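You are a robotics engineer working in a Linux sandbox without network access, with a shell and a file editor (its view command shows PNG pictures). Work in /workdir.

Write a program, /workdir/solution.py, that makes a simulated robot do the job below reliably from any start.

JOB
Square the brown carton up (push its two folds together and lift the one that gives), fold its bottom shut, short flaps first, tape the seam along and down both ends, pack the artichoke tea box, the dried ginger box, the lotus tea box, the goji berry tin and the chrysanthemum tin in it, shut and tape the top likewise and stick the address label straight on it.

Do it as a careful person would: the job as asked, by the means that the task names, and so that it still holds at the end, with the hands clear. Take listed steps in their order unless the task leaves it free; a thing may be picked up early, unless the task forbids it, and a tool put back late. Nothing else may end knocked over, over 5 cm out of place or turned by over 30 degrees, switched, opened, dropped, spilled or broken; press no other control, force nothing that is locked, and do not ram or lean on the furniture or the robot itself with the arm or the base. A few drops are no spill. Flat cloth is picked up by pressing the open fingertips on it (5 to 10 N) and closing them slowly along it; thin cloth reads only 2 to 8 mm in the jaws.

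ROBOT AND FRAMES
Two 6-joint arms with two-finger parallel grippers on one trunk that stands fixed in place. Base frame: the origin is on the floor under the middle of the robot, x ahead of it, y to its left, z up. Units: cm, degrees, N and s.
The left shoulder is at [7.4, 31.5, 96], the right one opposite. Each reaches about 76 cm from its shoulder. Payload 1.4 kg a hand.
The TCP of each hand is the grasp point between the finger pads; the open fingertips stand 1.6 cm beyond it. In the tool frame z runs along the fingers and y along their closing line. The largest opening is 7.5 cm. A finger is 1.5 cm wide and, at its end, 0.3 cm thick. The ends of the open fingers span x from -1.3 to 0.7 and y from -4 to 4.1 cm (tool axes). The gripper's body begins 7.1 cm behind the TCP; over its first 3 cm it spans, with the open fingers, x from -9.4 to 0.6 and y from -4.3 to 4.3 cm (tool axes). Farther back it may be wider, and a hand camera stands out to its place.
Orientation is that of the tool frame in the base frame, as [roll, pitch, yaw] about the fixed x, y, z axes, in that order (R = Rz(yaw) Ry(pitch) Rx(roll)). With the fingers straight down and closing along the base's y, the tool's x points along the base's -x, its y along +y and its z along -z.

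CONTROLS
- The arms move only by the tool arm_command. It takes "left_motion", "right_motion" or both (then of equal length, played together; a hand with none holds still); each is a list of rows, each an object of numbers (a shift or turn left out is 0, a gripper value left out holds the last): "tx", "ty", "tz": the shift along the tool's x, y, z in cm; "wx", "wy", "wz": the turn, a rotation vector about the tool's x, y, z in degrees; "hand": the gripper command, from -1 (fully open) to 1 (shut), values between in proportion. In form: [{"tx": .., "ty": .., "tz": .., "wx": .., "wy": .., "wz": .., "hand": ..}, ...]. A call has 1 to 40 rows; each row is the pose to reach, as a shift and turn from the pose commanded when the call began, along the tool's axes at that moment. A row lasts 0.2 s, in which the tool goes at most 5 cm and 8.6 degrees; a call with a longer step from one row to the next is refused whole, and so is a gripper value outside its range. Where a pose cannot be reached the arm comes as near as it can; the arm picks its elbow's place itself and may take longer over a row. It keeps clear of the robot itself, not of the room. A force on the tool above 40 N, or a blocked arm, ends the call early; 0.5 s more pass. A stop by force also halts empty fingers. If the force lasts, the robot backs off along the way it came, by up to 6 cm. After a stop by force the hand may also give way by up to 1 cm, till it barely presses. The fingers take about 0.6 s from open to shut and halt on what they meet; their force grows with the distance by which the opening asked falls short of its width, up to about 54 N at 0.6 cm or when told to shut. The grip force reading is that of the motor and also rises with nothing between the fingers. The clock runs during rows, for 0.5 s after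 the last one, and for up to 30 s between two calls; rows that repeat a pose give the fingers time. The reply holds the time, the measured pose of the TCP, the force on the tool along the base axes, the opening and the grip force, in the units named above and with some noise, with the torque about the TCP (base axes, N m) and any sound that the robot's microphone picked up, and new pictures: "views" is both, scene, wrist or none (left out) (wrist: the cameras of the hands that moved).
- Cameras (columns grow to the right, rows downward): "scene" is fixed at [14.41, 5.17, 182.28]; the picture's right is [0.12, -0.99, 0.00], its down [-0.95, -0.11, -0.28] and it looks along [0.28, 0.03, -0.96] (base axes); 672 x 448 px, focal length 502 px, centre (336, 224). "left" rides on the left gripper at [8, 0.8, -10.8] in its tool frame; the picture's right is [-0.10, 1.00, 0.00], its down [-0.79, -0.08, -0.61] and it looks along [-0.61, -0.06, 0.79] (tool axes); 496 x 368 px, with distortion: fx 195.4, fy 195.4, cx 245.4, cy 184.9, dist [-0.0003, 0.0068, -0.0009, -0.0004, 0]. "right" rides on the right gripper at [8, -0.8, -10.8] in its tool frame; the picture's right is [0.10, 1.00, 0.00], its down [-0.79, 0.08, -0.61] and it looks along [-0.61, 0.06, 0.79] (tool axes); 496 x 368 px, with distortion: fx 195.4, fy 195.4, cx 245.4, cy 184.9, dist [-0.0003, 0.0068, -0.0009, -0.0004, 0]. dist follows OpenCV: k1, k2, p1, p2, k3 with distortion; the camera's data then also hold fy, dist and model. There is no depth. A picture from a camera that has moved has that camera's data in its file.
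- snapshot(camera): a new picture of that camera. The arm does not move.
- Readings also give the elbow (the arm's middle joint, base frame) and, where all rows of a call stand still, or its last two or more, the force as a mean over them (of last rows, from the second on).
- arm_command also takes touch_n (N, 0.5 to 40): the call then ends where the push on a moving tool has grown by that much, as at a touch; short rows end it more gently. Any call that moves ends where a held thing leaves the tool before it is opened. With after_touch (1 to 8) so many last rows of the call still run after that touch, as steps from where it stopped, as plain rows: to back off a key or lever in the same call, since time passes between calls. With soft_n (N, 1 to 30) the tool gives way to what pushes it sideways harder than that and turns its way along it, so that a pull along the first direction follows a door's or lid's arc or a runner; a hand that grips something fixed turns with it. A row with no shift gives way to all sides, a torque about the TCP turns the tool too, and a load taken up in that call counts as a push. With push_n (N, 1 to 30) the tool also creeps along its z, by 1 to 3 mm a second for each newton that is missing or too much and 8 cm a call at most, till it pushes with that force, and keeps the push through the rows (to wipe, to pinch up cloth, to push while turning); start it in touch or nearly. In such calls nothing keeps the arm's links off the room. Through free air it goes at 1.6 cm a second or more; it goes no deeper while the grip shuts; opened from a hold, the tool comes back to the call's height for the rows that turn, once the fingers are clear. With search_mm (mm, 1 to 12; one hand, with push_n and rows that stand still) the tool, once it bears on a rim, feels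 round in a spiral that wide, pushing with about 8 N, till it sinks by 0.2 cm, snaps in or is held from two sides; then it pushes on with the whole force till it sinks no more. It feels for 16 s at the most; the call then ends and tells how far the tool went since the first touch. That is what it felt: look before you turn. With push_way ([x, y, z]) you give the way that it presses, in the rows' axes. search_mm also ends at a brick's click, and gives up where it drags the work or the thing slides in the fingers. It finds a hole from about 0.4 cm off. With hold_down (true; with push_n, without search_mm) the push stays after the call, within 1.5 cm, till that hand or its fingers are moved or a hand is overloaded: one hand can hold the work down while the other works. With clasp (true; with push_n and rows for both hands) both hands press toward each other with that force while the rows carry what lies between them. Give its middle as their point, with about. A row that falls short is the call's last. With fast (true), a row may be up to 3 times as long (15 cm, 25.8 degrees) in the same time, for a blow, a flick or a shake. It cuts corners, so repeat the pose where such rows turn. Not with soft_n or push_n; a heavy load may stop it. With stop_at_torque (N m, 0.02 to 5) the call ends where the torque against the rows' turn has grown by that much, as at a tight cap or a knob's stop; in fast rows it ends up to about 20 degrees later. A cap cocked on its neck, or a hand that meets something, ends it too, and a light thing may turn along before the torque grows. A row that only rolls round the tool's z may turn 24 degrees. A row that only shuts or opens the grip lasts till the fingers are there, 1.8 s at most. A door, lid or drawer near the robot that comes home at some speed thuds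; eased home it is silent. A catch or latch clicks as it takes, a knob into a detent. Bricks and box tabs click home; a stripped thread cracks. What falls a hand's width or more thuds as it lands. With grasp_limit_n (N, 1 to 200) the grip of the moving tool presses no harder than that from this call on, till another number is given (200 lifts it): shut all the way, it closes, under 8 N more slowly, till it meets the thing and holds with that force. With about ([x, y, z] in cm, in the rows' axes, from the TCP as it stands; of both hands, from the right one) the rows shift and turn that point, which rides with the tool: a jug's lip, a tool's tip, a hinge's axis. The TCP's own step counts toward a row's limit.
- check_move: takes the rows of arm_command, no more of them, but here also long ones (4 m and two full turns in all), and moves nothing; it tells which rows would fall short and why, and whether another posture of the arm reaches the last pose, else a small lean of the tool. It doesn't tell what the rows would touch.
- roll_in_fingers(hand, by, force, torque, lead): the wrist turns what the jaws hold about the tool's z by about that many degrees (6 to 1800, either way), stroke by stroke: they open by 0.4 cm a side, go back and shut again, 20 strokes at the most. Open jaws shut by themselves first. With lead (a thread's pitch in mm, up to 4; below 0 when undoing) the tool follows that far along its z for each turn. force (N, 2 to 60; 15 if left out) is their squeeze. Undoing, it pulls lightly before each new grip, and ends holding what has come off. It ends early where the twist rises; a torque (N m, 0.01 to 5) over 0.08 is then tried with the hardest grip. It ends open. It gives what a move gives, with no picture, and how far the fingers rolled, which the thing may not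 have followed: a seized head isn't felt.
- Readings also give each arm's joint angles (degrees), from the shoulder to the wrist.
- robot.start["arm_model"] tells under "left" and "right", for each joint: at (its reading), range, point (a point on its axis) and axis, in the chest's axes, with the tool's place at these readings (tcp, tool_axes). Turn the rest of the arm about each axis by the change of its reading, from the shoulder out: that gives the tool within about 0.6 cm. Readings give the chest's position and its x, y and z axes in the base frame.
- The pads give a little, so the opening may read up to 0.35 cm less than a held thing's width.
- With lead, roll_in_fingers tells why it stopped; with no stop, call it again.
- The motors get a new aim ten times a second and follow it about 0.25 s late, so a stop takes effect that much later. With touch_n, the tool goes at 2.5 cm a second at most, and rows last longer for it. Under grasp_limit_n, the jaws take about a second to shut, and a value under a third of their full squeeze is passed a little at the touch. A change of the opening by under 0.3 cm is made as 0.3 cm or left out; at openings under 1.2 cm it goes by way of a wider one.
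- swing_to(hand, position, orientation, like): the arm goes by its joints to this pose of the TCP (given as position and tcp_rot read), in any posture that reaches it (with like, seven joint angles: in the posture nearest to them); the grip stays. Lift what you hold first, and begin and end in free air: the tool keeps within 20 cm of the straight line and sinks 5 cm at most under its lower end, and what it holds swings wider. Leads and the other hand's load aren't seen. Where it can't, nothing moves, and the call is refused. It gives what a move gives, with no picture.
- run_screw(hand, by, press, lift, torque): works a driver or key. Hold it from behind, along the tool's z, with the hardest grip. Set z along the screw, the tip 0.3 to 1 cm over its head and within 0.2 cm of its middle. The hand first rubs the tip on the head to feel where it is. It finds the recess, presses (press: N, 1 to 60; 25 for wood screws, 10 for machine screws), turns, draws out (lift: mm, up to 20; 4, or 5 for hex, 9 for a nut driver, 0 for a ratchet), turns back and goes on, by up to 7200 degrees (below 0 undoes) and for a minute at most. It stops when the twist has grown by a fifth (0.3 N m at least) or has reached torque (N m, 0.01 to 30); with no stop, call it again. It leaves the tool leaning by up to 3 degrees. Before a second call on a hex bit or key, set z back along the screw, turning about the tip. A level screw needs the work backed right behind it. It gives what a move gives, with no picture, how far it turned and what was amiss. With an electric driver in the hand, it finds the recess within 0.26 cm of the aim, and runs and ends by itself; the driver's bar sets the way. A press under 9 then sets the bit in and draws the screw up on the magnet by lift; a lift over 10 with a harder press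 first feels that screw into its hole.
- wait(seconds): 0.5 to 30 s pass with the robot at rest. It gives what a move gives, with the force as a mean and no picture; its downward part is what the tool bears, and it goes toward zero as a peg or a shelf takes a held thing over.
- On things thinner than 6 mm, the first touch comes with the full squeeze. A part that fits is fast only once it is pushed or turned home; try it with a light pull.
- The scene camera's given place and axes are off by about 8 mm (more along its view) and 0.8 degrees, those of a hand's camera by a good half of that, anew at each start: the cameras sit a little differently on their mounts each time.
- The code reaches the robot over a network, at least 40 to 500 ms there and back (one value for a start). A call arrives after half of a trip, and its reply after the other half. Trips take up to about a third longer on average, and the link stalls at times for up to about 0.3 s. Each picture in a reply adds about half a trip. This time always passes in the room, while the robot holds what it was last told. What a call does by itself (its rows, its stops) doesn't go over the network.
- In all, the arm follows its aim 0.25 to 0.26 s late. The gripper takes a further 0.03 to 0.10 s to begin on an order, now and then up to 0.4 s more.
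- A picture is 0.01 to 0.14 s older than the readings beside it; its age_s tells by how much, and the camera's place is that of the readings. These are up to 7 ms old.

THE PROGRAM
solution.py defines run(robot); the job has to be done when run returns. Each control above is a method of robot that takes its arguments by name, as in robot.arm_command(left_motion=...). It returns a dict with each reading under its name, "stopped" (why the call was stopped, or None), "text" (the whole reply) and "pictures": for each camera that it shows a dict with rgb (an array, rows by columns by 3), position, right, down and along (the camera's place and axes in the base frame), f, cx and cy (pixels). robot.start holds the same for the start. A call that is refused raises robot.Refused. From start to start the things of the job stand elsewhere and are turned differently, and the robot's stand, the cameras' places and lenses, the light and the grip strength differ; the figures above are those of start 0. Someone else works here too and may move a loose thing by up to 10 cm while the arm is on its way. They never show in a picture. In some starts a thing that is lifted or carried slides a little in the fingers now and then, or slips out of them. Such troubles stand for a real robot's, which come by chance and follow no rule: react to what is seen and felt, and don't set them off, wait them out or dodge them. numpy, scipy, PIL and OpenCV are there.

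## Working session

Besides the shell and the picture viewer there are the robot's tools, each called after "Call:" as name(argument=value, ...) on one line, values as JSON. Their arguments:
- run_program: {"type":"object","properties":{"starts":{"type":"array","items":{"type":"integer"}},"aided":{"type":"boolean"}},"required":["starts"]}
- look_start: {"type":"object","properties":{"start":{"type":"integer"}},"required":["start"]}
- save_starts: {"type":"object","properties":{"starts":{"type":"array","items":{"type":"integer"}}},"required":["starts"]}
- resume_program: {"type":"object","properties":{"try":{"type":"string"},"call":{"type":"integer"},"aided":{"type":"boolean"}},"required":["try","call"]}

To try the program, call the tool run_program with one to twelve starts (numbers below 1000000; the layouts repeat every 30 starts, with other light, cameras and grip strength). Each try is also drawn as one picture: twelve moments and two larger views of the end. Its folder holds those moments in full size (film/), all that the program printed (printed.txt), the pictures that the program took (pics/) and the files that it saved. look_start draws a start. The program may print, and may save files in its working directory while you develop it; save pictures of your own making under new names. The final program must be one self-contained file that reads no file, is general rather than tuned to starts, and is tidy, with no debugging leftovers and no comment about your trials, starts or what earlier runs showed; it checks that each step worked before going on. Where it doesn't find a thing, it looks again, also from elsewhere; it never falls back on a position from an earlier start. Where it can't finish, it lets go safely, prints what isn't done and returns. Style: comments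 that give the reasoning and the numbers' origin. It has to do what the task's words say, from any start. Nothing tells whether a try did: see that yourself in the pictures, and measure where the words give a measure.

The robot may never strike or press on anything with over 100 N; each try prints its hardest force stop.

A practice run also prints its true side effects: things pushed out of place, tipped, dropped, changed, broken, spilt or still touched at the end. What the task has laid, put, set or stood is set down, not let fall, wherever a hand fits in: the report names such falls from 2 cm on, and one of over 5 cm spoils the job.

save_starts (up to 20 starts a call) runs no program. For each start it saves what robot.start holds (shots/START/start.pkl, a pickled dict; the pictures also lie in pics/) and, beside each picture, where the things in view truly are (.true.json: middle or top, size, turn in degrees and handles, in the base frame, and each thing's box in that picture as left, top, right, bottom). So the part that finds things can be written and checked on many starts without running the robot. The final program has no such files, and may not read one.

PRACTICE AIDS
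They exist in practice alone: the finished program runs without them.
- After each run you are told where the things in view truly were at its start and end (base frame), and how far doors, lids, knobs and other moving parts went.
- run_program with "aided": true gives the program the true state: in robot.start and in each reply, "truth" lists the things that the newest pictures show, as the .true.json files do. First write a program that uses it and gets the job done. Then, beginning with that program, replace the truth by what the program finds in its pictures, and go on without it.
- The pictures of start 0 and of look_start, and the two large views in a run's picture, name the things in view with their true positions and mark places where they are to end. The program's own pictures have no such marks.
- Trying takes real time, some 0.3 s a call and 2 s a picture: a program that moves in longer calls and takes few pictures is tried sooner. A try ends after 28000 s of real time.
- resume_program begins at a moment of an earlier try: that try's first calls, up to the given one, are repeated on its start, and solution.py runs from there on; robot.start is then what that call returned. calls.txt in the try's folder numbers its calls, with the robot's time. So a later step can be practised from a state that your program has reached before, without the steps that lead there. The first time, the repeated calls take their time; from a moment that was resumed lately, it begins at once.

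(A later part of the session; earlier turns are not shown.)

```bash
cd /workdir && sed -n 298,508p src/g_job.py
```

```text
        if start == FLAT:  # the folds are 3 mm thin, so the fingertips take their height from the table
            arms.try_move(**beside(left, right, 2, -0.9), speed=4)
            left, right = (vec(*fold[:2], tip[2]) for fold, tip in zip((left, right), tips_at()))
            show(self, 'landed', f1(left), f1(right))  #D
            if left[2] > LEFT_FOLD[2] + 0.7 or right[2] > RIGHT_FOLD[2] + 0.8 + 0.7 * sin(pitch):
                return back_off()
            arms.try_move(**both(left, right, FLAT, 3, 2), speed=5)
            arms.try_move(**both(left, right, FLAT, 6), speed=5)
            left, right = tips_at()
            show(self, 'touch', f1(left), f1(right))  #D
            for shear, push in ((10, 10), (11, force), (20, 0.7 * force), (35, 8)):
                arms.try_move(**both(left, right, shear, push, push * sin(shear) / 2.5), speed=6, rest=2 if shear < 20 else 0)
                nearer = norm(left - right) - norm(np.subtract(*tips_at()))
                show(self, 'th%d' % shear, 'span %.2f' % nearer)  #D
                if nearer > 3:  # a finger has slipped over its fold
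                    break
            if not 0.9 < nearer < 3:  # the folds come 1.7 cm nearer if it has opened this far
                arms.try_move(**both(left, right, FLAT, 2), speed=8)
                return back_off()
        else:
            arms.try_move(**beside(left, right, 2, 0), speed=4)
            arms.try_move(**both(left, right, start, 3), speed=4)
        rising = [both(left, right, *stage) for stage in ((35, 8, 1.8), (55, 5.6, 3.6), (75, 4.8, 4.2), (90, 4.5, 4.6)) if stage[0] >= min(start, 90)]
        arms.try_move(**{s: [poses[s] for poses in rising] for s in SIDES}, speed=8)
        self.overbend(floor, left, right)

    def overbend(self, floor, left, right):
        """With a fingertip at each fold of the squared carton; left and right are where they met the flat one."""
        arms = self.arms
        floor, _ = self.best_place(self.ease_to_overbend, floor)
        arms.try_move(left=floor @ at_left_fold(left, 5.5, 1), right=floor @ at_right_fold(right, 90, 3.5, 4.6), speed=6, spin=10)
        show(self, 'shift')  #D

        def leaning(shear, onward, inward):
            return floor @ at_right_fold(right, shear, onward * sin(shear) + inward * cos(shear), inward * sin(shear) - onward * cos(shear))

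        # From here the right hand's own weight on the wall keeps the carton from sliding.
        arms.try_move(left=floor @ at_left_fold(left, 2, 1), right=leaning(100, 2.5, 7), speed=6)
        arms.move(left=[floor @ at_left_fold(left + [0, 1, 1]), floor @ at_left_fold(left + [0, 4, 9])], speed=12)
        self.world.carton = Carton(floor @ Pose(-WIDE / 2 * cos(100) * Y), shear=100)
        arms.travel(left=REST['left'])
        arms.try_move(right=[leaning(shear, 2.5, inward) for shear, inward in ((112, 5), (125, 4), (135, 3.5))], speed=8)
        show(self, 'over')  #D
        arms.wait(8)  # the creases give a little more with time
        arms.move(right=[floor @ at_right_fold(right, shear, 0, down) for shear, down in ((125, 3), (112, 2), (100, 1.5), (90, 1))]
                  + [floor @ at_right_fold(right + [0, -4, 4], 90)], speed=8)
        self.world.carton = Carton(floor, shear=90)
        self.see(others=self.maybe)

    # ------------------------------------------------------------ turning the carton

    def ease_to_work(self, places, upright):
        """For all that is done to the standing carton."""
        carton = Carton(Pose(), lying=False, shear=90)
        carton.flaps['lower', 'near'] = 90 * upright
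        rim, shut, gun = carton.rim, hand_balls(0), np.vstack([hand_balls(2.2), np.c_[GUN_GRIP.inv() @ GUN_BALLS[:, :3], GUN_BALLS[:, 3]]])
        edge = rim.inv() @ Pose(-(WIDE / 2 + CARD) * X)
        stood = [edge @ lifting(90, 87, along, reach=rim.p[2]) + 1.5 * X for along in (4.5, 9.5)]
        hands = [('left', shut, [folding_short('left', 0, off=2), holding_short(9.5), holding_near(), rolling('left', 40), rolling('right', 0, 4)]),
                 ('right', shut, [folding_short('right', 0, off=2), rolling('near', 0, 4), rolling('near', 60), rolling('far', 0, 4), rolling('far', 60),
                                  pressing('near'), pressing('far'), bracing(up=3), bracing(0, 3)] + stood),
                 ('left', gun, [gun_over(y, z, lean) @ GUN_GRIP for y, z, lean, _, _ in (TAPE_RIGHT[0], TAPE_TOP[0], TAPE_TOP[-1], TAPE_LEFT[-1])])]
        if upright:
            hands.append(('left', shut, [packing(slot, up) for slot in SLOTS['box'] + SLOTS['tin'] for up in (0, 5, OVER_FLAPS)]))
        else:
            hands += [(s, shut, [rim.inv() @ laying_down(Pose(), Pose())[0] @ clasping(s, off=2)]) for s in SIDES]
        with_gun = self.ease_at(places, [(s, b, [rim @ p for p in poses]) for s, b, poses in hands[2:3]], carton.points(), without=['tape gun'])
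        corners = [(-8.5, -4, 0), (0, -12, 0), (8.5, -12, 0)]  # the nearest corner may stand over the table's edge
        return np.minimum(with_gun, self.ease_at(places, [(s, b, [rim @ p for p in poses]) for s, b, poses in hands[:2] + hands[3:]],
                                                 carton.points(), corners))

    def stand_bottom_up(self):
        self.stand_up(False)

    def stand_upright(self):
        self.stand_up(True)

    def stand_up(self, upright):
        """Lift the lying carton by its upper flap till it hangs, and set it down on its far end."""
        if not self.carton.lying:
            return
        arms = self.arms
        place, _ = self.best_place(lambda places: self.ease_to_work(places, upright), spot(42, 1, -45), (2, 2, 3))
        beyond = HIGH / 2 + (CARD / 2 if upright else FLAP)
        reach = beyond + HIGH / 2
        self.approach(dict(right=5), left=REST['left'], right=self.carton.place @ Pose(beyond * X) @ lifting(0, 0, 10.5, 30, reach) + 2 * Z)
        self.maybe = [self.carton.copy(), self.carton.copy(place=place @ Pose(-(WIDE / 2 + beyond) * X)), self.carton.copy(place=place, lying=False)]
        start, end = self.carton.place @ Pose(beyond * X), place @ Pose(-(WIDE / 2 + CARD - 1.2) * X)
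        arms.move(right=start @ lifting(0, 0, 4.3, 30, reach), speed=8)
        arms.move(right=start @ lifting(0, 15, 4.3, 30, reach), opening=dict(right=2), speed=8)
        arms.move(right=start @ lifting(0, 30, reach=reach), opening=dict(right=0), rest=3)
        show(self, 'pinch')  #D
        if not 0.1 < arms.width('right') < 0.8:
            raise Trouble('the flap is not between the fingers')
        over = math.degrees(math.atan2(reach, WIDE + 1.5 * CARD))  # at this tilt the hand is right over the edge
        arms.try_move(right=[start.toward(end @ Pose(-2 * X), share) @ lifting(over * share, 30 + 57 * share, reach=reach) for share in (0.33, 0.66, 1)]
                  + [end @ lifting(over + 9, 87, reach=reach) + 3 * Z], speed=10, rest=3)
        show(self, 'hang')  #D
        arms.try_move(right=[(end @ lifting(tilt, 87, reach=reach)).pushing(-1.5 * Z) for tilt in np.linspace(over + 15, 90, 4)], speed=8)
        show(self, 'down')  #D
        arms.try_move(right=end @ lifting(90, 87, reach=reach), opening=dict(right=2.5), rest=3)
        arms.move(right=end @ lifting(90, 87, 9.5, reach=reach), speed=10)
        self.carton.place, self.carton.lying = place, False
        self.see(others=self.maybe)
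        if self.carton.lying:
            raise Trouble('the carton has not stood up')

    def ease_to_lay(self, start, ends):
        edge, reach = Pose((HIGH + CARD) / 2 * X), HIGH + CARD / 2
        ways = [laying_down(start, end) for end in ends]
        hands = [(s, hand_balls(0), [[point @ clasping(s) for point in way] + [way[-1] @ clasping(s, off=2)] for way in ways]) for s in SIDES]
        lying = self.carton.copy(place=Pose())
        lying.turn_over()
        lift = [('right', hand_balls(5), [edge @ lifting(0, 0, along, 30, reach) for along in (4.3, 10.5)])]
        feet = [(-HIGH / 2 - FLAP, y, 0) for y in (-8, 8)]
        return np.minimum(self.ease(hands), self.ease_at(ends, lift, lying.points(), feet))

    def lay_down(self):
        """Clasp the ends, lift, tip it away and let it down. The hands cannot turn all the way
        with it, so for the last third it stands on its edge and turns between them."""
        if self.carton.lying:
            return
        arms, start = self.arms, self.carton.place
        end, _ = self.best_place(lambda ends: self.ease_to_lay(start, ends), spot(start.p[0] + 7, start.p[1] - 6, -15))
        self.approach(SHUT, **{s: laying_down(start, end)[0] @ clasping(s, off=2.5) for s in SIDES})
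        way, lying = laying_down(self.carton.place, end), self.carton.copy(place=end)
        lying.turn_over()
        self.maybe = [self.carton.copy(), self.carton.copy(place=end @ Pose(-15 * X)), lying.copy()]
        arms.try_move(**{s: [way[0] @ clasping(s, off=0.5), way[0] @ clasping(s, 2), way[0] @ clasping(s, 9)] for s in SIDES}, speed=4, rest=2)
        show(self, 'clasp')  #D
        for k in range(1, len(way)):  #D
            arms.try_move(**{s: way[k] @ clasping(s, 9) for s in SIDES}, speed=7, spin=25); film(self); show(self, 'lay%d' % k)  #D
        if 0:  #D
            arms.try_move(**{s: [point @ clasping(s, 9) for point in way[1:]] for s in SIDES}, speed=7, spin=25)
        arms.move(**{s: [way[-1] @ clasping(s), way[-1] @ clasping(s, off=2.5)] for s in SIDES}, speed=5)
        self.world.carton = lying
        self.see(others=self.maybe)
        if not self.carton.lying:
            raise Trouble('the carton has not tipped over')

    # ------------------------------------------------------------ folding

    def flap(self, wall):
        return self.carton.flaps['upper', wall]

    def fold_shut(self):
        """Ends with the right hand holding both long flaps down."""
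        if min(self.flap('left'), self.flap('right')) < 50 and max(self.flap('near'), self.flap('far')) < 18:
            self.fold_short_flaps()
        self.fold_long_flaps()

    def pinch(self, side, wall):
        """From over a flap's edge."""
        self.arms.move(**{side: [self.carton.rim @ rolling(wall, self.flap(wall), back) for back in (4, 0)]}, speed=7)
        if not 0.1 < self.arms.grip(side, 0) < 0.8:
            raise Trouble('the %s flap is not between the fingers' % wall)
        show(self, 'pinched')  #D

    def roll(self, side, wall, angle, force=0):
        """Turn a pinched flap in. At the end the hand takes up so much of its spring."""
        poses = [rolling(wall, a, force=-3 * Z) for a in np.linspace(self.flap(wall), angle, 5)[1:]]
        if force:
            poses[-1] = rolling(wall, angle, force=-force * flap_normal(wall, angle))
        self.arms.try_move(**{side: [self.carton.rim @ pose for pose in poses]}, speed=6, spin=24)
        self.carton.set_flaps(angle, wall)
        show(self, 'rolled ' + wall)  #D

    def lag(self, side, normal):
        """How far a fingertip has stayed behind, along a direction in the carton's axes."""
        return (self.arms.tip(side) - self.arms.goal[side] @ TIP) @ self.carton.rim.R @ normal

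    def fold_short_flaps(self):
        """Crease each in the fingers: pushed, a new crease shoves the light carton away. Then push both
        at once, so that the pushes cancel, and well past flat: they spring back by two fifths."""
        arms = self.arms
        for wall in ('right', 'left'):
            if self.flap(wall) < 11:
                self.approach(dict(left=4, right=0), left=self.carton.rim @ rolling(wall, self.flap(wall), 5), right=REST['right'])
                self.pinch('left', wall)
                self.roll('left', wall, 40)
                arms.move(left=[self.carton.rim @ rolling(wall, angle) for angle in (31, 22)], speed=8, spin=30)
                arms.grip('left', 2.5)
                arms.move(left=self.carton.rim @ rolling(wall, 22, 4.5), speed=10)
                self.carton.set_flaps(18, wall)
        before = min(self.flap('left'), self.flap('right'))
        self.approach(SHUT, **{s: self.carton.rim @ folding_short(s, before, off=3.5) for s in SIDES})
        rim, force = self.carton.rim, dict.fromkeys(SIDES, 4.0)
        arms.move(**{s: [rim @ folding_short(s, before, off=off) for off in (1.2, -0.2)] for s in SIDES}, speed=5)
        for angle in (max(45, before + 15), 85, 126):
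            for _ in range(3):
                arms.try_move(**{s: [rim @ folding_short(s, a, force[s]) for a in ((before + angle) / 2, angle)] for s in SIDES}, speed=7)
                lags, before = {s: self.lag(s, flap_normal(s, angle)) for s in SIDES}, angle
                force = {s: float(np.clip(force[s] + 1.3 * lags[s], 2, 10)) for s in SIDES}  # the arms give 1 cm to 1.3 N
                show(self, 'short%d' % angle, f1(force.values()))  #D
                if max(lags.values()) < 0.7:
                    break
        arms.move(**{s: [rim @ folding_short(s, 100, force[s] / 2), rim @ folding_short(s, 70), rim @ folding_short(s, 60, off=2),
                         rim @ folding_short(s, 60, off=2) + 6 * Z] for s in SIDES}, speed=10)
        self.carton.set_flaps(66, 'left', 'right')

    def fold_long_flaps(self):
        """A long flap jams on short flaps that stand up, so the left hand holds those down
        until the near flap lies on them, and then the near flap until the far one is down too."""
        arms, force = self.arms, 6.5
        if self.flap('near') < 36:
            self.approach(dict(left=7.5, right=4), SIDES, left=self.carton.rim @ holding_short(10), right=self.carton.rim @ rolling('near', self.flap('near'), 5))
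            if min(self.flap('left'), self.flap('right')) < 45:
                raise Trouble('a short flap has not folded')
            rim = self.carton.rim
            arms.try_move(left=[rim @ holding_short(4), rim @ holding_short(0, 2.5)], speed=7)
            self.pinch('right', 'near')
```

```bash
cd /workdir && cat src/f_poses.py src/d_things.py src/z_dev.py src/e_truth.py
```

```text
# ---------------------------------------------------------------- how the hands stand for each piece of work
# Each pose is given in the axes of what is worked on. The leans are those that keep the joints
# off their ends and the hand's body and camera off the flaps.

def tips(point, R, force=(0, 0, 0), at=None):
    return tip_at(vec(*point), R).pushing(force, at)


def dragging(floor, side, up=0):
    """A fingertip on the flat carton, near each end of its upper layer. Far out the hand has to
    point ahead; near the robot its camera would then meet the base plate."""
    pitch = np.interp(floor.p[0], [35, 45], [0, 15])
    if side == 'left':
        return floor @ tips((2.5, 7, 0.85 + up), tool(0, pitch, -15))
    return floor @ tips((2.5, -19, 1.2 + up), tool(20, pitch, 15))


LEFT_FOLD, RIGHT_FOLD = vec(0, 11.26, 0.15), vec(0, -26.8, 0.4)  # fingertips against the flat carton's folds
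SPACER = 1.45  # with this opening and the outer finger on the table, the inner one meets the right fold halfway up


def at_left_fold(point, push=0, down=0):
    return tips(point, tool(0, 8, -21), (0, -push, -down))


def at_right_fold(point, shear=FLAT, push=0, down=0, pitch=12):
    """The right fold swings about the far end of its wall."""
    return tips(point + WIDE * vec(0, cos(FLAT) - cos(shear), sin(shear) - sin(FLAT)), tool(0, pitch, 24), (0, push, -down))


def lifting(tilt, flap, along=4.5, hand=None, reach=0):
    """The right hand on the flap of the lying carton's upper wall, seen from the edge that the
    carton stands up about. The flap points at the robot (0) or up (90)."""
    hand = flap if hand is None else hand
    point = turn(tilt * Y) @ vec(-reach, 0, WIDE + 1.5 * CARD) + along * vec(-cos(flap), 0, sin(flap))
    return tips(point, frame(vec(cos(hand), 0, -sin(hand)) * cos(30) + Y * sin(30), -vec(sin(hand), 0, cos(hand))))


def folding_short(side, angle, force=0, off=0):
    """A shut hand pushing a short flap (rim axes). Deeper in, it pushes nearer the hinge."""
    lean = 21 - angle / 11
    R = turn(-lean * X) @ tool(0, 33) if side == 'left' else turn(lean * X) @ tool(90, 20)
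    along = max(4.6, 5.8 - 0.65 * (angle / 90) ** 2)
    return tips(on_flap(side, angle, along, 0.5 + off), R, -force * flap_normal(side, angle))


def holding_short(up=0, force=0):
    """The open left hand leans so that one fingertip presses the right flap down and the flank
    of the other the left flap. That spans 9.8 cm, and the gap between the flaps is 7.2."""
    R = turn(-25 * X) @ tool(0, 32)
    return Pose(vec(3.2, -5, up - 0.4) - R @ vec(0, -4.05, 1.6), R).pushing(-force * Z)


BOTH = 3.2  # the opening with which one hand holds both long flaps


def rolling(wall, angle, back=0, force=(0, 0, 0), hand=None, opening=CARD):
    """A hand that pinches a flap and turns with it, so that nothing shoves the carton: the left one for the
    short flaps, the right one from the end for the long flaps (low for the near one, to pass the end of the
    far one). If it turns less than the flap (hand), it is open and only its outer finger bears on the flap."""
    hand = angle if hand is None else hand
    if wall in ('near', 'far'):
        upright, along = tool(90, 66 if wall == 'near' else 55), -(8 + back / 2) * Y
    else:
        upright, along = tool(0, 33), (1 - back / 2) * X
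    face = on_flap(wall, angle, 5.7 + back, CARD / 2 + 0.3 * sin(angle - hand))
    return tips(face - opening / 2 * flap_normal(wall, hand) + along, turn(hand * np.cross(OUT[wall], Z)) @ upright, force)


def pressing(wall, angle=90, force=0):
    return rolling(wall, angle, 0, -force * flap_normal(wall, angle), 0, BOTH)


def holding_near(up=0, force=0):
    return tips((-2.2, 3, 0.45 + up), tool(0, 50), -force * Z)


def bracing(y=-8, up=0, force=0):
    """The shut right hand steadies the carton from beside the seam."""
    return tips((6, y, 0.35 + up), tool(147 + (y + 8) * -2, 58), -force * Z)


GUN_GRIP = Pose([-18.5, 3.1, -1], frame([sin(10), 0, -cos(10)], -Y))  # the left hand in the gun's axes


def gun_over(y, z, lean):
    """The gun with its roller over the seam (rim axes); it lays tape toward +y, and the handle leans that way."""
    along = -Z * cos(lean) - Y * sin(lean)
    return Pose([0, y, z], np.column_stack([along, np.cross(-X, along), -X]))


TOP, END = CARD / 2 + ROLLER_R, LONG / 2 + CARD + ROLLER_R  # the roller's middle on the top and on an end wall
TAIL = 5.3  # tape down each end, as on the instruction board
# The roller's way as (y, z, lean, push along y, push down). It rounds both corners a little
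# wide, since a roller caught on a corner shoves the carton.
TAPE_RIGHT = [(-END, 1.3 - TAIL, -8, 4, 0), (-END, -0.8, -8, 4, 0), (-END, TOP + 0.9, -5, 0, 0)]
TAPE_TOP = [(-LONG / 2 + 0.3, TOP + 0.7, 0, 0, 0), (-LONG / 2 + 0.6, TOP, 0, 0, 5), (-5, TOP, 10, 1, 5), (2, TOP, 12, 1, 5),
            (LONG / 2 - 0.5, TOP, 30, 1, 5), (END + 0.9, TOP, 40, 0, 0)]
TAPE_LEFT = [(END + 0.9, -1, 48, 0, 0), (END, -1.2, 48, -4, 0), (END, -TAIL, 52, -4, 1)]


def clasping(side, force=0, off=0):
    """A fingertip against an end wall, seen from the point midway between the hands."""
    sign, swing = (1, 18) if side == 'left' else (-1, 55)
    back = vec(-cos(swing), 0, sin(swing))
    R = frame(-sign * Y * cos(60) - back * sin(60), np.cross(back, Y))
    return tips(sign * (LONG / 2 + CARD + 0.5 + off) * Y, R, -sign * force * Y)


# The clasp lies this far from the far wall and over the table: level with the carton's centre of
# gravity and 4.5 cm on this side of it, so that the lifted carton tips away by its own weight.
CLASP_BACK, CLASP_UP = 12.4, 11.6


def laying_down(start, end):
    """The point between the hands while they lift the standing carton, tip it and let it down on its far wall."""
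    first = start @ Pose([WIDE / 2 + CARD - CLASP_BACK, 0, CLASP_UP])
    foot = end @ Pose(-(HIGH / 2 + FLAP) * X)
    arc = [foot @ Pose(turn(tilt * Y) @ vec(-CLASP_BACK, 0, CLASP_UP), turn(hands * Y)) for tilt, hands in ((55, 45), (67, 48), (79, 50), (90, 50))]
    high = arc[0] + 1.6 * Z
    middle = first.toward(high, 0.4)
    return [first, first + 1.5 * Z, middle + (high.p[2] - 1.5 - middle.p[2]) * Z, high] + arc


FLOOR = 1.5 * CARD - HIGH  # of the upright carton, below its rim
# Places in the carton as (x, y, pitch), in two rows. The hand is 20 cm long in a 22 cm opening,
# so it reaches the ends pitched, with its camera toward the middle.
SLOTS = {'box': [(3.5, 6, 35), (3.5, -6, 35), (-3.5, 6.4, 35)], 'tin': [(-3.5, -7.2, 37), (-3.5, -1, 0)]}
GRIP_UP = 0.8  # the TCP over the middle of a thing


OVER_FLAPS = HIGH + FLAP + 1


def packing(slot, up=0):
    """The hand comes down in the middle. Below, it leans so that its outer finger runs along the wall."""
    x, y, pitch = slot
    share = np.interp(up, [5, 11], [1, 0])
    lean = share * 8 * np.sign(x) + np.interp(up, [11, OVER_FLAPS], [0, 14])
    return Pose([share * x, y, FLOOR + BOX[2] / 2 + GRIP_UP + 0.3 + up], turn(-lean * Y) @ tool(90 * np.sign(y), pitch))


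# The right hand's ways to pinch the label where it overhangs the feeder, in the label's axes, the most level first.
LABEL_GRIPS = [Pose([0.2 - LABEL[0] / 2, 0, 0], tool(yaw, pitch, 0, 90)) for pitch in (66, 58, 50) for yaw in (0, 12, -12, 24, -24)]
LABEL_PLACE = Pose([3.1, 0, CARD / 2], turn(90 * Z))  # beside the seam and along it (rim axes), as on the instruction board


def labelling(grip, up):
    """The hand that holds the label's near end so far over its place, while the far end lies there."""
    pitch = math.degrees(math.acos(-grip.R[2, 2]))
    free = LABEL[0] - 1.8
    back = free - math.sqrt(free ** 2 - min(up, 4) ** 2)
    return LABEL_PLACE @ Pose([1.8 - LABEL[0] / 2 + back, 0, 0.3 + up], turn((pitch - 64) * Y)) @ Pose((LABEL[0] / 2 - 1.8) * X) @ grip


def smoothing(along, across, up=0, force=0):
    """The shut left hand on the label."""
    return tips(LABEL_PLACE @ vec(along, across, 0.3 + up), tool(0, 30, -12), -force * Z)


# ---------------------------------------------------------------- the things (sizes in cm)

TABLE = 74.0
LONG, WIDE, HIGH, FLAP, CARD = 22.0, 15.0, 10.1, 7.6, 0.35  # the carton: inside length and width, walls, flaps, card
FLAT = 2  # degrees between the walls of the flat carton
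OUT = dict(near=-X, left=Y, far=X, right=-Y)  # its walls, as it stands before the robot
ENDS = dict(upper=1, lower=-1)


def spot(x, y, yaw):
    return Pose([x, y, TABLE], turn(yaw * Z))


def yaw_of(pose):
    return heading(pose.R[:, 0])


def hinge(wall):
    """Where a flap turns, seen from the middle of the rim. The short flaps lie one card lower."""
    return OUT[wall] * (WIDE + CARD) / 2 if wall in ('near', 'far') else OUT[wall] * (LONG + CARD) / 2 - CARD * Z


def on_flap(wall, angle, along, off=0):
    """A point so far along a flap that is folded in by an angle, and so far off its middle plane."""
    return hinge(wall) + along * (Z * cos(angle) - OUT[wall] * sin(angle)) + off * flap_normal(wall, angle)


def flap_normal(wall, angle):
    return OUT[wall] * cos(angle) + Z * sin(angle)


class Carton:
    """The carton as twelve plates. Its own axes: x across, y along the seam, z to the upper end.
    While it lies, that end points at the robot and the far wall is on top."""

    def __init__(self, place, lying=True, shear=FLAT):
        self.place, self.lying, self.shear = place, lying, shear
        self.flaps = {(end, wall): 0.0 for end in ENDS for wall in OUT}

    def copy(self, **changes):
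        twin = Carton(self.place, self.lying, self.shear)
        twin.flaps = dict(self.flaps)
        vars(twin).update(changes)
        return twin

    @property
    def taped(self):
        return 90 in self.flaps.values()

    @property
    def pose(self):
        if self.lying:
            return self.place @ Pose((CARD + WIDE / 2 * sin(self.shear)) * Z, turn(-90 * Y))
        return self.place + (HIGH / 2 + (CARD / 2 if self.flaps['lower', 'near'] else FLAP)) * Z

    @property
    def rim(self):
        return self.pose @ Pose(HIGH / 2 * Z)

    @property
    def floor(self):
        """Under the middle of the wall that it lies on."""
        return self.place @ Pose(WIDE / 2 * cos(self.shear) * Y)

    def set_flaps(self, angle, *walls):
        self.flaps.update({('upper', wall): angle for wall in walls})

    def turn_over(self):
        """Name its parts anew once it lies with the other end toward the robot."""
        mirror = dict(near='far', far='near', left='left', right='right')
        self.flaps = {(end, wall): self.flaps['lower' if end == 'upper' else 'upper', mirror[wall]] for end, wall in self.flaps}
        self.lying = True

    def plates(self):
        """Each wall and flap as a block whose x is its outward normal."""
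        slant = vec(sin(self.shear), -cos(self.shear), 0)
        plates, pose = {}, self.pose
        for wall, out in OUT.items():
            if wall in ('near', 'far'):
                normal, middle, size, width = out, out[0] * slant * WIDE / 2, (CARD, LONG, HIGH), LONG
            else:
                normal, middle, size, width = out[1] * np.cross(Z, slant), out * LONG / 2, (CARD, WIDE, HIGH - 2 * CARD), WIDE - 2 * CARD
            own = pose @ Pose(middle + normal * CARD / 2, np.column_stack([normal, np.cross(Z, normal), Z]))
            plates[wall] = Block(own, size)
            for end, sign in ENDS.items():
                fold = Pose(sign * size[2] / 2 * Z, turn(-sign * self.flaps[end, wall] * Y))
                plates[end, wall] = Block(own @ fold @ Pose(sign * FLAP / 2 * Z), (CARD, width, FLAP))
        return plates

    def points(self):
        """Points all over it, as balls of no size."""
        grid = np.array([(0, a, b) for a in np.linspace(-1, 1, 5) for b in (-1, 1)])
        return np.vstack([np.c_[plate.pose @ (grid * plate.half), np.zeros(len(grid))] for plate in self.plates().values()])


# The tape gun's axes: from the middle of its roller, x away from the handle, y toward the roll, z along the roller.
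ROLLER_R, GUN_HALF = 1.25, 2.9
GUN_BLOCKS = [((-10.5, 5.9, 0), (10.6, 10.6, 5.8)), ((-2.1, 0.9, 0), (6.8, 4.4, 5.8)), ((-23, 3.1, 0), (13, 2.4, 3))]
GUN_BALLS = np.vstack([beads((0, 0, -1.6), (0, 0, 1.6), ROLLER_R, 2), beads((-3, 1, -1.2), (-3, 1, 1.2), 1.7, 2),
                       beads((-17, 3.1, 0), (-28.5, 3.1, 0), 1.6, 5),
                       [(-10.4 + 2.4 * cos(a), 6 + 2.4 * sin(a), 0, 3) for a in range(0, 360, 60)]])
GUN_WEIGHT, GUN_BALANCE = 4.9, vec(-15.5, 3.8, 0)

BOX, TIN = vec(7.8, 4.6, 4.0), vec(5.3, 5.3, 4.0)
GOODS = {'artichoke tea box': BOX, 'dried ginger box': BOX, 'lotus tea box': BOX, 'goji berry tin': TIN, 'chrysanthemum tin': TIN}
GRIPPED = {'tape gun': 2.2, 'address label': 0, **{name: size[1] for name, size in GOODS.items()}}  # the opening that holds each
BOARD_TOP = TABLE + 0.8  # the goods stand on a cutting board

# The label's axes: from its middle, x along it into the feeder.
LABEL = vec(11.4, 7.6, 0.04)
LABEL_TOP = TABLE + 7.5
FEEDER, FEEDER_PLACE = vec(10.7, 11.9, 7.3), Pose([2.95, 0, -3.85])

# The table's axes start at its near left corner, and the instruction board's under the middle of its foot.
TABLE_OUTLINE = [(0, 0), (0, -84.4), (32.3, -105.2), (59.8, -105.2), (59.8, 0)]
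BOARD, BOARD_LEAN = vec(0.3, 42.2, 30.4), Pose(R=turn(29 * Y)) @ Pose(15.2 * Z)

# What to keep clear of, as (pose, size) in each thing's axes. With the table go the ornament on it and the water cooler beside it.
BLOCKS = {'table': [(Pose([50, -15, 6]), (18, 20, 14)), (Pose([50, 20, 6]), (45, 34, 90))],
          'instruction board': [(BOARD_LEAN, BOARD + 1)],
          'tape gun': [(Pose(middle), size) for middle, size in GUN_BLOCKS],
          'label feeder': [(Pose(-0.4 * X), FEEDER + [1, 0, 0.4])],
          'address label': [(Pose(), LABEL + 0.4 * Z)],
          **{name: [(Pose(), size)] for name, size in GOODS.items()}}
ROBOT = [Block(Pose([4.5, 0, 87]), (24, 84, 5)), Block(Pose([0, 0, 120]), (8, 8, 70))]  # its base plate and camera mast


class World:
    """Where everything was last seen or put."""

    def __init__(self):
        self.carton = None
        self.places = {}  # of the other things, by name
        self.holder = {}  # the hand that holds a thing; its place is then in that tool's frame

    def room(self, without=()):
        """What stands on and around the table, but for the carton."""
        return ROBOT + [Block(place @ pose, size) for name, place in self.places.items()
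                        if name not in without and name not in self.holder for pose, size in BLOCKS[name]]

    def table(self):
        return Block(self.places['table'] @ Pose([30, -52, -2]), (60, 104, 4))

    def obstacles(self):
        if not self.carton:  # nothing is known yet, but nothing on the table is higher than this
            return ROBOT + [Block(Pose([60, 0, TABLE]), (80, 130, 16))]
        return self.room() + [self.table()] + list(self.carton.plates().values())

    def from_edge(self, points):
        """How far points lie inside the table's near edge and its cut right corner."""
        x, y, _ = np.moveaxis(self.places['table'].inv() @ points[..., :3], -1, 0)
        return np.minimum(x, (y + 84) * cos(32) + x * sin(32))


def pack_state(job):
    a, w, e = job.arms, job.world, job.eyes
    def plain(v):
        if isinstance(v, Pose): return ('Pose', v.p, v.R, v.push)
        if isinstance(v, Carton): return ('Carton', {k: plain(x) for k, x in vars(v).items()})
        if isinstance(v, dict): return {k: plain(x) for k, x in v.items()}
        if isinstance(v, list): return [plain(x) for x in v]
        return v
    d = dict(T=DEV['T'], model={k: DEV['start'][k] for k in ('arm_model', 'chest position')},
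             arms={k: getattr(a, k) for k in ('aim', 'goal', 'fault', 'adrift', 'load', 'held', 'read', 'reply')}, world=vars(w),
             eyes={k: getattr(e, k) for k in ('casts', 'mount', 'skew', 'slots', 'cov', 'postures')},
             job={k: v for k, v in vars(job).items() if k not in ('arms', 'world', 'eyes')})
    d['arms']['reply'] = {k: v for k, v in a.reply.items() if k not in ('pictures', 'truth')}
    return dict(n=DEV['n'], blob=base64.b64encode(zlib.compress(pickle.dumps(plain(d)))).decode())
def open_state(s):
    def rich(v):
        if isinstance(v, tuple) and v and isinstance(v[0], str) and v[0] == 'Pose': p = Pose(v[1], v[2]); p.push = v[3]; return p
        if isinstance(v, tuple) and v and isinstance(v[0], str) and v[0] == 'Carton': c = Carton(None); vars(c).update(rich(v[1])); return c
        if isinstance(v, dict): return {k: rich(x) for k, x in v.items()}
        if isinstance(v, list): return [rich(x) for x in v]
        return v
    return dict(rich(pickle.loads(zlib.decompress(base64.b64decode(s['blob'])))), n=s['n'])
class Resumed:
    def __init__(s, robot, d): s._r = robot; s.start = dict(d['arms']['reply'], **d['model'])
    def __getattr__(s, k): return getattr(s._r, k)
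def resumed_job(robot, d):
    robot = Resumed(robot, d); init = Eyes.__init__
    Eyes.__init__ = lambda s, robot, arms, world: vars(s).update(robot=robot, arms=arms, world=world, views=[], seen={}, left_out=set())
    job = Job(robot); Eyes.__init__ = init
    for k in ('arms', 'world', 'eyes'): vars(getattr(job, k)).update(d[k])
    vars(job).update(d['job']); DEV.update(n=d['n'], T=d['T'], start=robot.start)
    return job
def run(robot):
    R = min(RESUME, key=lambda r: abs(r['clock'] - robot.start['clock']) + norm(vec(*r['right']) - robot.start['right_position'])) if robot.start['clock'] > 1 else None
    if R: job = resumed_job(robot, open_state(R['state'])); note('resumed', R['run'], 'clock %.1f, was %.1f' % (robot.start['clock'], R['clock']))
    else: DEV['start'] = robot.start; job = Job(robot)
    if fake(robot): robot.job = job
    t0 = time.process_time()
    try:
        for k, (name, step) in enumerate(job.steps()):
            if R and k < R['step']: continue
            if k >= globals().get('STOP', 99): break
            job.arms.wait(0.5); r = job.arms.reply
            dump(step=k, name=name, clock=r['clock'], right=r['right_position'], state=pack_state(job))
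            note('== %d %s: call %d, clock %.0f, cpu %.1f' % (k, name, DEV['n'], r['clock'], time.process_time() - t0)); job.attempt(step)
        job.arms.wait(0.5); r = job.arms.reply
        dump(step=k if k >= globals().get('STOP', 99) else k + 1, name='end', clock=r['clock'], right=r['right_position'], state=pack_state(job))
        note('== end: call %d, clock %.0f, cpu %.1f' % (DEV['n'], job.arms.reply['clock'], time.process_time() - t0))
    except Trouble as e:
        note('GAVE UP', e, 'clock %.0f' % job.arms.reply['clock'])
        if fake(robot): raise
    except Exception:
        import traceback; note(traceback.format_exc()[-1500:])
        if fake(robot): raise


# ---------------- development layer: logs against the truth, resume ----------------
import json, time, os, pickle, base64, zlib, builtins
np.set_printoptions(suppress=True, linewidth=200)
_LOG = open('log.txt', 'w'); _DAT = open('dat.jsonl', 'w')
DEV = dict(n=0, T={}, new={}, pic=0, second='')
def note(*a):
    _LOG.write(' '.join(map(str, a)) + '\n'); _LOG.flush()
def f1(v): return '(' + ' '.join('%.1f' % x for x in v) + ')'
def dump(**kw):
    _DAT.write(json.dumps(kw, default=lambda a: a.tolist()) + '\n'); _DAT.flush()
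def trace(arms, control, r):
    DEV['n'] += 1
    if r.get('clock', 0) > globals().get('LIMIT', 1500): raise RuntimeError('out of time')
    new = {t['name'].replace('brown carton ', ''): t for t in r.get('truth', [])}
    DEV['new'] = dict(DEV['new'] if control == 'snapshot' else {}, **new); DEV['T'].update(new)
    extra = [l[:260] for l in r['text'].split('\n') if l and not l.startswith(('left_', 'right_', 'chest', 'clock', 'left joints', 'right joints', 'stopped')) and 'stops so far' not in l]
    if control != 'snapshot' and (extra or r['stopped']): note('   >>', DEV['n'], (r['stopped'] or '')[:200], *extra)
    dump(n=DEV['n'], control=control, r={k: v for k, v in r.items() if k not in ('pictures', 'text', 'arm_model')})
def flaps():
    return ' '.join('%s=%.0f' % (''.join(w[0] for w in n.split()), t['now']) for n, t in DEV['T'].items() if 'now' in t and (n == 'back wall' and abs(t['now'] - 90) > 4 or 'flap' in n and abs(t['now']) > 5 and abs(t['now'] - 90) > 1.5))
def carton_truth(c):
    T = DEV['T']; t = T['brown carton']; c = c.copy(); second = c.flaps['lower', 'near'] > 45
    yaw = yaw_of(c.place) + wrap(t['yaw'] + 90 - yaw_of(c.place), 180); R = turn(yaw * Z)
    for n in ('left wall', 'right wall', 'back wall'):
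        if n in DEV['new'] or n in T and n == 'back wall': c.shear = 180 - T[n]['now'] if n == 'back wall' else T[n]['now']; break
    if second: c.shear = 90
    p = vec(*t['centre']) + R @ (-7.5 * cos(c.shear) * Y + (0 if c.lying else (-1 if second else 1) * (7.5 * sin(c.shear) + .175)) * X)
    c.place = spot(*p[:2], yaw)
    for wall, n in dict(left='left', right='right', near='back' if second else 'front', far='front' if second else 'back').items():
        k = '%s %s flap' % (n, 'top' if second else 'bottom')
        if k in T: c.flaps['upper', wall] = T[k]['now']
    return c
def thing_truth(name):
    t = DEV['T'].get({'tape gun': 'red tape gun'}.get(name, name))
    return t and Pose(t['centre'], turn(t['yaw'] * Z)) @ {'tape gun': Pose([14.1, -4.9, 0]), 'address label': Pose(R=turn(90 * Z))}.get(name, Pose())
def off_truth(k):
    if 'brown carton' not in DEV['T']: return ''
    t = carton_truth(k).place
    return 'D%s t%.0f' % (f1([*(k.place.inv() @ t.p)[:2], wrap(yaw_of(t) - yaw_of(k.place))]), DEV['T']['brown carton']['tilt'])
def show(job, tag, *more):
    a, o = job.arms, '%d %s' % (DEV['n'], tag)
    for h in SIDES:
        e = a.tip(h) - a.goal[h] @ TIP
        if a.goal[h].gap(REST[h])[0] > 1: o += ' |%s%s' % (h[0], f1(job.carton.place.R.T @ e)) + (' w%.2f' % a.width(h) if .1 < a.width(h) < 7.3 else '')
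    o += ' ' + off_truth(job.carton)
    for m in more:
        if m in DEV['T']: t = DEV['T'][m]; o += ' %s y%.0f t%.0f' % (f1(job.carton.place.inv() @ vec(*t['centre'])), wrap(t['yaw'] - yaw_of(job.carton.place) - 90, 180), t['tilt'])
    note(o, flaps(), *[m for m in more if m not in DEV['T']])
def show_look(job, name):
    e, c = job.eyes, job.carton; o = '%d  see %s q%.2f/%d %s' % (DEV['n'], name[:6], e.quality(name), e.seen.get(name, (0, 0))[1], DEV['second'] if DEV['second'] != '0/1' else '')
    if name == 'carton':
        o += ' %s sh%.0f f%s %s %s' % (f1([*c.place.p[:2], yaw_of(c.place)]), c.shear, str([round(c.flaps['upper', w]) for w in OUT]).replace(', ', ','), off_truth(c), flaps())
    elif name in job.world.holder: g = job.world.places[name] @ job.grips[name]; o += ' slid' + f1([*g.p, *turn_of(g.R)])
    else:
        p, t = e.place(name), thing_truth(name); o += ' ' + f1([*p.p, yaw_of(p)]) + (' D' + f1([*(t.p - p.p), wrap(yaw_of(t) - yaw_of(p), 180) * (name not in TINS)]) if t else '')
    note(o)
def film(job, *cams):
    for c in cams or ['scene']:
        trace(job.arms, 'snapshot', job.arms.robot.snapshot(camera=c)); dump(pic=c, n=DEV['n'], tag='film', expect=expected(job.world))
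def expected(w):
    w = w.carton; return w and dict(p=w.place.p, yaw=yaw_of(w.place), lying=w.lying, shear=w.shear, flaps=list(w.flaps.values()))
def fake(robot): return hasattr(type(robot), 'FAKE')
```

```bash
cd /workdir && cat src/a_geom.py src/c_move.py
```

```text
import collections
import copy
import functools
import itertools
import math
import re

import cv2
import numpy as np
from scipy.spatial import ConvexHull
from scipy.spatial.transform import Rotation

SIDES = ('left', 'right')
X, Y, Z = np.eye(3)


def vec(*v):
    return np.array(v, float)


def norm(v):
    return float(np.linalg.norm(v))


def unit(v):
    return np.asarray(v, float) / norm(v)


def sin(deg):
    return math.sin(math.radians(deg))


def cos(deg):
    return math.cos(math.radians(deg))


def wrap(deg, period=360):
    return (deg + period / 2) % period - period / 2


def heading(v):
    return math.degrees(math.atan2(v[1], v[0]))


def turn(v):
    """Rotation matrix of a rotation vector in degrees."""
    return cv2.Rodrigues(np.radians(np.asarray(v, float)))[0]


def turn_of(R):
    return np.degrees(Rotation.from_matrix(R).as_rotvec())


def nearest_rotation(M):
    u, _, vt = np.linalg.svd(M)
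    return u @ vt


def frame(z, y):
    """Axes with z as given and y as near to the given one as it can be."""
    z = unit(z)
    x = unit(np.cross(y, z))
    return np.column_stack([x, np.cross(z, x), z])


def tool(yaw=0, pitch=0, roll=0, spin=0):
    """Fingers down, then spun about themselves, raised to point ahead (pitch),
    leaned to point to the left (roll) and turned about the vertical (yaw)."""
    return turn(yaw * Z) @ turn(roll * X) @ turn(-pitch * Y) @ frame(-Z, Y) @ turn(spin * Z)


class Pose:
    """A place and its axes; 'a @ b' is b, given in a's axes."""

    def __init__(self, p=(0, 0, 0), R=None):
        self.p = np.array(p, float)
        self.R = np.eye(3) if R is None else R
        self.push = None

    def pushing(self, force, at=None):
        """This pose for a hand that is to push with a force (in the pose's outer axes) at a point of the tool."""
        pose = Pose(self.p, self.R)
        pose.push = (np.asarray(force, float), TIP if at is None else at)
        return pose

    def __matmul__(self, other):
        if isinstance(other, Pose):
            pose = Pose(self.p + self.R @ other.p, self.R @ other.R)
            pose.push = other.push and (self.R @ other.push[0], other.push[1])
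            return pose
        return self.p + np.asarray(other, float) @ self.R.T

    def __add__(self, shift):
        return Pose(self.p + shift, self.R)

    def __sub__(self, shift):
        return Pose(self.p - shift, self.R)

    def inv(self):
        return Pose(-self.R.T @ self.p, self.R.T)

    def toward(self, other, share):
        return Pose(self.p + share * (other.p - self.p), self.R @ turn(share * turn_of(self.R.T @ other.R)))

    def gap(self, other):
        return norm(other.p - self.p), norm(turn_of(self.R.T @ other.R))


TIP = vec(0, 0, 1.6)  # the fingertips in the tool frame


def tip_at(point, R):
    return Pose(point - R @ TIP, R)


# ---------------------------------------------------------------- moving the arms

STIFFNESS = vec(80, 80, 80, 10, 10, 10)  # N m per radian, from how far the tool gives under a known force
ROW_S = 0.2
CLEAR, APART = 3, 7  # gaps kept on the way: to things, and between the arms (the robot itself halts at 5)


class Trouble(Exception):
    """A step has not worked."""


def other(side):
    return 'right' if side == 'left' else 'left'


class Arms:
    """Moves the arms to poses in the base frame. The joints are soft, so the pose sent (the
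    aim) lies beyond the pose wanted (the goal) by what the push and the load will bend them."""

    def __init__(self, robot, obstacles):
        self.robot, self.obstacles, self.reply = robot, obstacles, robot.start
        self.chain = {s: Chain(robot.start, s) for s in SIDES}
        self.fault = {s: np.zeros(6) for s in SIDES}  # what the joints' readings are off by; the cameras find it
        self.read = {s: self.reading(s) for s in SIDES}
        self.goal, self.aim = dict(self.read), dict(self.read)
        self.adrift = set()  # arms whose aim the robot has changed on its own
        self.load = dict.fromkeys(SIDES)  # a weight as an upward force, and its point in the tool frame
        self.held = dict.fromkeys(SIDES, np.zeros((0, 4)))  # balls in the tool frame
        self.dice = np.random.default_rng(0)

    def call(self, control, **args):
        self.reply = getattr(self.robot, control)(**args)
        self.read = {s: self.reading(s) for s in SIDES}
        trace(self, control, self.reply)  #D
        return self.reply

    def reading(self, side):
        angles = self.reply[side + '_tcp_rot']
        return Pose(self.reply[side + '_position'], Rotation.from_euler('xyz', angles, degrees=True).as_matrix())

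    def pose(self, side):
        """Where the tool truly is."""
        chain, q = self.chain[side], np.array(self.reply[side + '_joint angles'])[JOINTS]
        read, true = chain.poses([q, q + self.fault[side]])
        return true @ read.inv() @ self.read[side]

    def tip(self, side):
        return self.pose(side) @ TIP

    def width(self, side):
        return self.reply[side + '_width']

    def hand(self, side):
        return np.vstack([hand_balls(self.width(side)), self.held[side]])

    def balls(self, side, pose):
        return self.chain[side].body(self.chain[side].solve([pose]), self.hand(side))

    def aims(self, side, goals):
        chain, aims = self.chain[side], []
        for goal, q in zip(goals, chain.solve(goals)):
            now, bend = chain.pose(q), -self.fault[side]
            for force, at in filter(None, (goal.push, self.load[side])):
                points, axes = chain.links(q)
                bend = bend + np.degrees(np.cross(axes, (now @ at - points) / 100) @ force / STIFFNESS)
            aims.append(chain.pose(q + bend) @ now.inv() @ goal)
        return aims

    def move(self, **args):
        if not self.try_move(**args):
            raise Trouble('an arm was held up')

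    def try_move(self, speed=20, spin=40, opening=None, late=False, rest=0, **args):
        """Straight lines through the poses given as left= and right= (cm/s, degrees/s), then so many rows of
        rest. The fingers take their opening at once, or late. Tells whether the arms went all the way."""
        goals = {s: args.pop(s) for s in SIDES if s in args}
        goals = {s: [g] if isinstance(g, Pose) else g for s, g in goals.items()}
        ways = {s: self.aims(s, g) for s, g in goals.items()}
        rows = {s: [self.aim[s]] for s in ways}
        for k in range(max(map(len, ways.values()))):
            legs = {s: (rows[s][-1], way[min(k, len(way) - 1)]) for s, way in ways.items()}
            far, round_ = np.max([a.gap(b) for a, b in legs.values()], axis=0)
            count = max(1, math.ceil(max(far / speed, round_ / spin) / ROW_S - 1e-6))
            for s, (a, b) in legs.items():
                rows[s] += [a.toward(b, (i + 1) / count) for i in range(count)]
        rows = {s: r[1:] + r[-1:] * rest for s, r in rows.items()}
        count = len(next(iter(rows.values())))
        for first in range(0, count, 40):
            part = {s: r[first:first + 40] for s, r in rows.items()}
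            reply = self.call('arm_command', **{s + '_motion': [self.row(s, pose, None if late and k < count - 3 else opening)
                                                                for k, pose in enumerate(part[s], first)] for s in part}, **args)
            self.goal.update({s: goals[s][-1] for s in part})
            self.aim.update({s: part[s][-1] for s in part})
            if reply['stopped'] or 'out of reach' in reply['text']:
                for s in part:
                    self.lose_aim(s, part[s], reply)
                return False
        return True

    def lose_aim(self, side, rows, reply):
        """After a stop the robot aims about where the tool is; after a row out of reach, about at that row."""
        short = re.search(r'out of reach[^\n]*?row (\d+)', reply['text'])
        self.goal[side] = self.pose(side)
        if short and not reply['stopped']:
            self.aim[side] = rows[min(max(int(short[1]) - 2, 0), len(rows) - 1)]
        else:
            self.aim[side] = self.read[side]
        self.adrift.add(side)

    def row(self, side, pose, opening):
        step = self.aim[side].inv() @ pose
        row = dict(zip(('tx', 'ty', 'tz', 'wx', 'wy', 'wz'), map(float, np.r_[step.p, turn_of(step.R)].round(4))))
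        if opening and side in opening:
            row['hand'] = float(np.clip(1 - 2 * opening[side] / 7.5, -1, 1))
        return row

    def grip(self, side, opening, **args):
        self.try_move(**{side: self.goal[side]}, opening={side: opening}, rest=2, **args)
        return self.width(side)

    def wait(self, seconds):
        self.call('wait', seconds=seconds)

    def regain_aim(self, side):
        """Rows count from the robot's aim; swing_to sets that outright. Only in free air."""
        aim, = self.aims(side, [self.goal[side]])
        self.adrift.discard(side)
        try:
            self.call('swing_to', hand=side, position=aim.p.tolist(),
                      orientation=Rotation.from_matrix(aim.R).as_euler('xyz', degrees=True).tolist(),
                      like=self.reply[side + '_joint angles'])
            self.aim[side] = aim
        except self.robot.Refused:
            self.aim[side], = self.aims(side, [self.pose(side)])

    def travel(self, opening=None, **goals):
        """Through free air to these poses, round whatever is in the way; both arms at once where they can.
        The fingers move only at the end, lest they shut on something in passing."""
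        for _ in range(3):
            blocks = self.obstacles()
            if len(goals) == 2 and self.together(goals, blocks, opening):
                return
            order = sorted(goals, key=lambda s: -gap_between(self.balls(s, goals[s]), self.balls(other(s), self.goal[other(s)]))[0])
            if all(self.follow({s: self.route(s, goals[s], blocks, self.balls(other(s), self.goal[other(s)]))}, opening) for s in order):
                return
            for side in list(self.adrift):
                self.try_move(**{side: self.pose(side) + 2 * Z}, speed=8)
        raise Trouble('an arm cannot get where it has to go')

    def together(self, goals, blocks, opening):
        routes = {s: self.route(s, goals[s], blocks, None) for s in SIDES}
        count = max(rows[-1] for _, rows, _ in routes.values())
        left, right = (self.chain[s].body(resample(*routes[s][:2], count), self.hand(s)) for s in SIDES)
        gaps = gap_between(left, right)
        return gaps.min() > min(APART, gaps[0], gaps[-1]) - 0.5 and self.follow(routes, opening)

    def follow(self, routes, opening):
        count = max(rows[-1] for _, rows, _ in routes.values())
        ways = {s: self.chain[s].poses(resample(Q, rows, count))[1:-1] + [goal] for s, (Q, rows, goal) in routes.items()}
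        if not self.try_move(**ways, speed=24, spin=42, opening=opening, late=True):
            return False
        for side in self.adrift & set(routes):
            self.regain_aim(side)
        return True

    def route(self, side, goal, blocks, other_arm):
        """The way on which the joints turn evenly if that is free, else the best of many ways
        over two points in between. Gives postures, the rows it takes to get to each, and the goal."""
        chain, start = self.chain[side], self.goal[side]
        ends = chain.solve([start, goal])
        best = np.linspace(*ends, 4)
        cost, = self.shortfall(side, best[None], blocks, other_arm)
        for spread in (6, 10, 14, 5, 3):
            if cost <= 0:
                break
            shifts = self.dice.normal(0, spread / 2, (40, 2, 3)) + [0, 0, 0.7 * spread]
            if spread > 5:
                bases = [start.toward(goal, share) for pair in self.dice.uniform(0, 0.35, (40, 2)) for share in (pair[0], 1 - pair[1])]
            else:
                bases, shifts = chain.poses(best[1:3]) * 40, shifts - [0, 0, 0.5 * spread]
            vias = chain.solve([base + shift for base, shift in zip(bases, shifts.reshape(-1, 3))])
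            vias = np.clip(vias, chain.low + 4, chain.high - 4).reshape(40, 2, 6)
            ways = np.concatenate([np.tile(ends[0], (40, 1, 1)), vias, np.tile(ends[1], (40, 1, 1))], 1)
            costs = self.shortfall(side, ways, blocks, other_arm)
            pick = np.argmin(costs + 1e-4 * np.linalg.norm(np.diff(ways, axis=1), axis=2).sum(1))
            if costs[pick] < cost:
                best, cost = ways[pick], costs[pick]
        if cost > 0: note('route', side, 'short by %.1f' % cost)  #D
        Q = np.vstack([np.linspace(a, b, 12, endpoint=False) for a, b in zip(best, best[1:])] + [ends[1:]])
        poses = chain.poses(Q)
        steps = [a.gap(b) for a, b in zip(poses, poses[1:])]
        return Q, np.cumsum([0] + [max(far / 4.2, round_ / 7.6, 1e-6) for far, round_ in steps]), goal

    def shortfall(self, side, ways, blocks, other_arm):
        """By how much each way comes too near to anything. Near its ends it may be as near as they are."""
        shares = np.linspace(0, 1, 9, endpoint=False)[:, None]
        Q = (ways[:, :-1, None] * (1 - shares) + ways[:, 1:, None] * shares).reshape(len(ways), -1, 6)
        Q = np.concatenate([Q, ways[:, -1:]], 1)
        balls = self.chain[side].body(Q.reshape(-1, 6), self.hand(side))[:, 4:]
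        gaps = [block.gap(balls) - CLEAR for block in blocks]
        if other_arm is not None:
            gaps.append(gap_between(balls, other_arm) - APART)
        gaps = np.reshape(gaps, (-1, *Q.shape[:2]))
        places = balls[:, :, :3].mean(1).reshape(*Q.shape[:2], 3)
        wanted = np.minimum(0, np.minimum(*(gaps[..., k, None] + 0.1 * np.linalg.norm(places - places[:, k, None], axis=2) for k in (0, -1))))
        return np.maximum(wanted - 0.4 - gaps, 0).max((0, 2))

    def ease(self, side, poses, blocks, hand):
        """How comfortable poses are: the gap to things in cm, or less if a joint is near its end (8 degrees count 1 cm)."""
        chain = self.chain[side]
        Q = chain.solve(poses)
        balls = chain.body(Q, hand)[:, 4:]
        return np.min([chain.margin(Q) / 8] + [block.gap(balls) for block in blocks], axis=0)


def resample(Q, rows, count):
    at = np.linspace(0, rows[-1], max(2, math.ceil(count) + 1))
    return np.column_stack([np.interp(at, rows, q) for q in Q.T])
```

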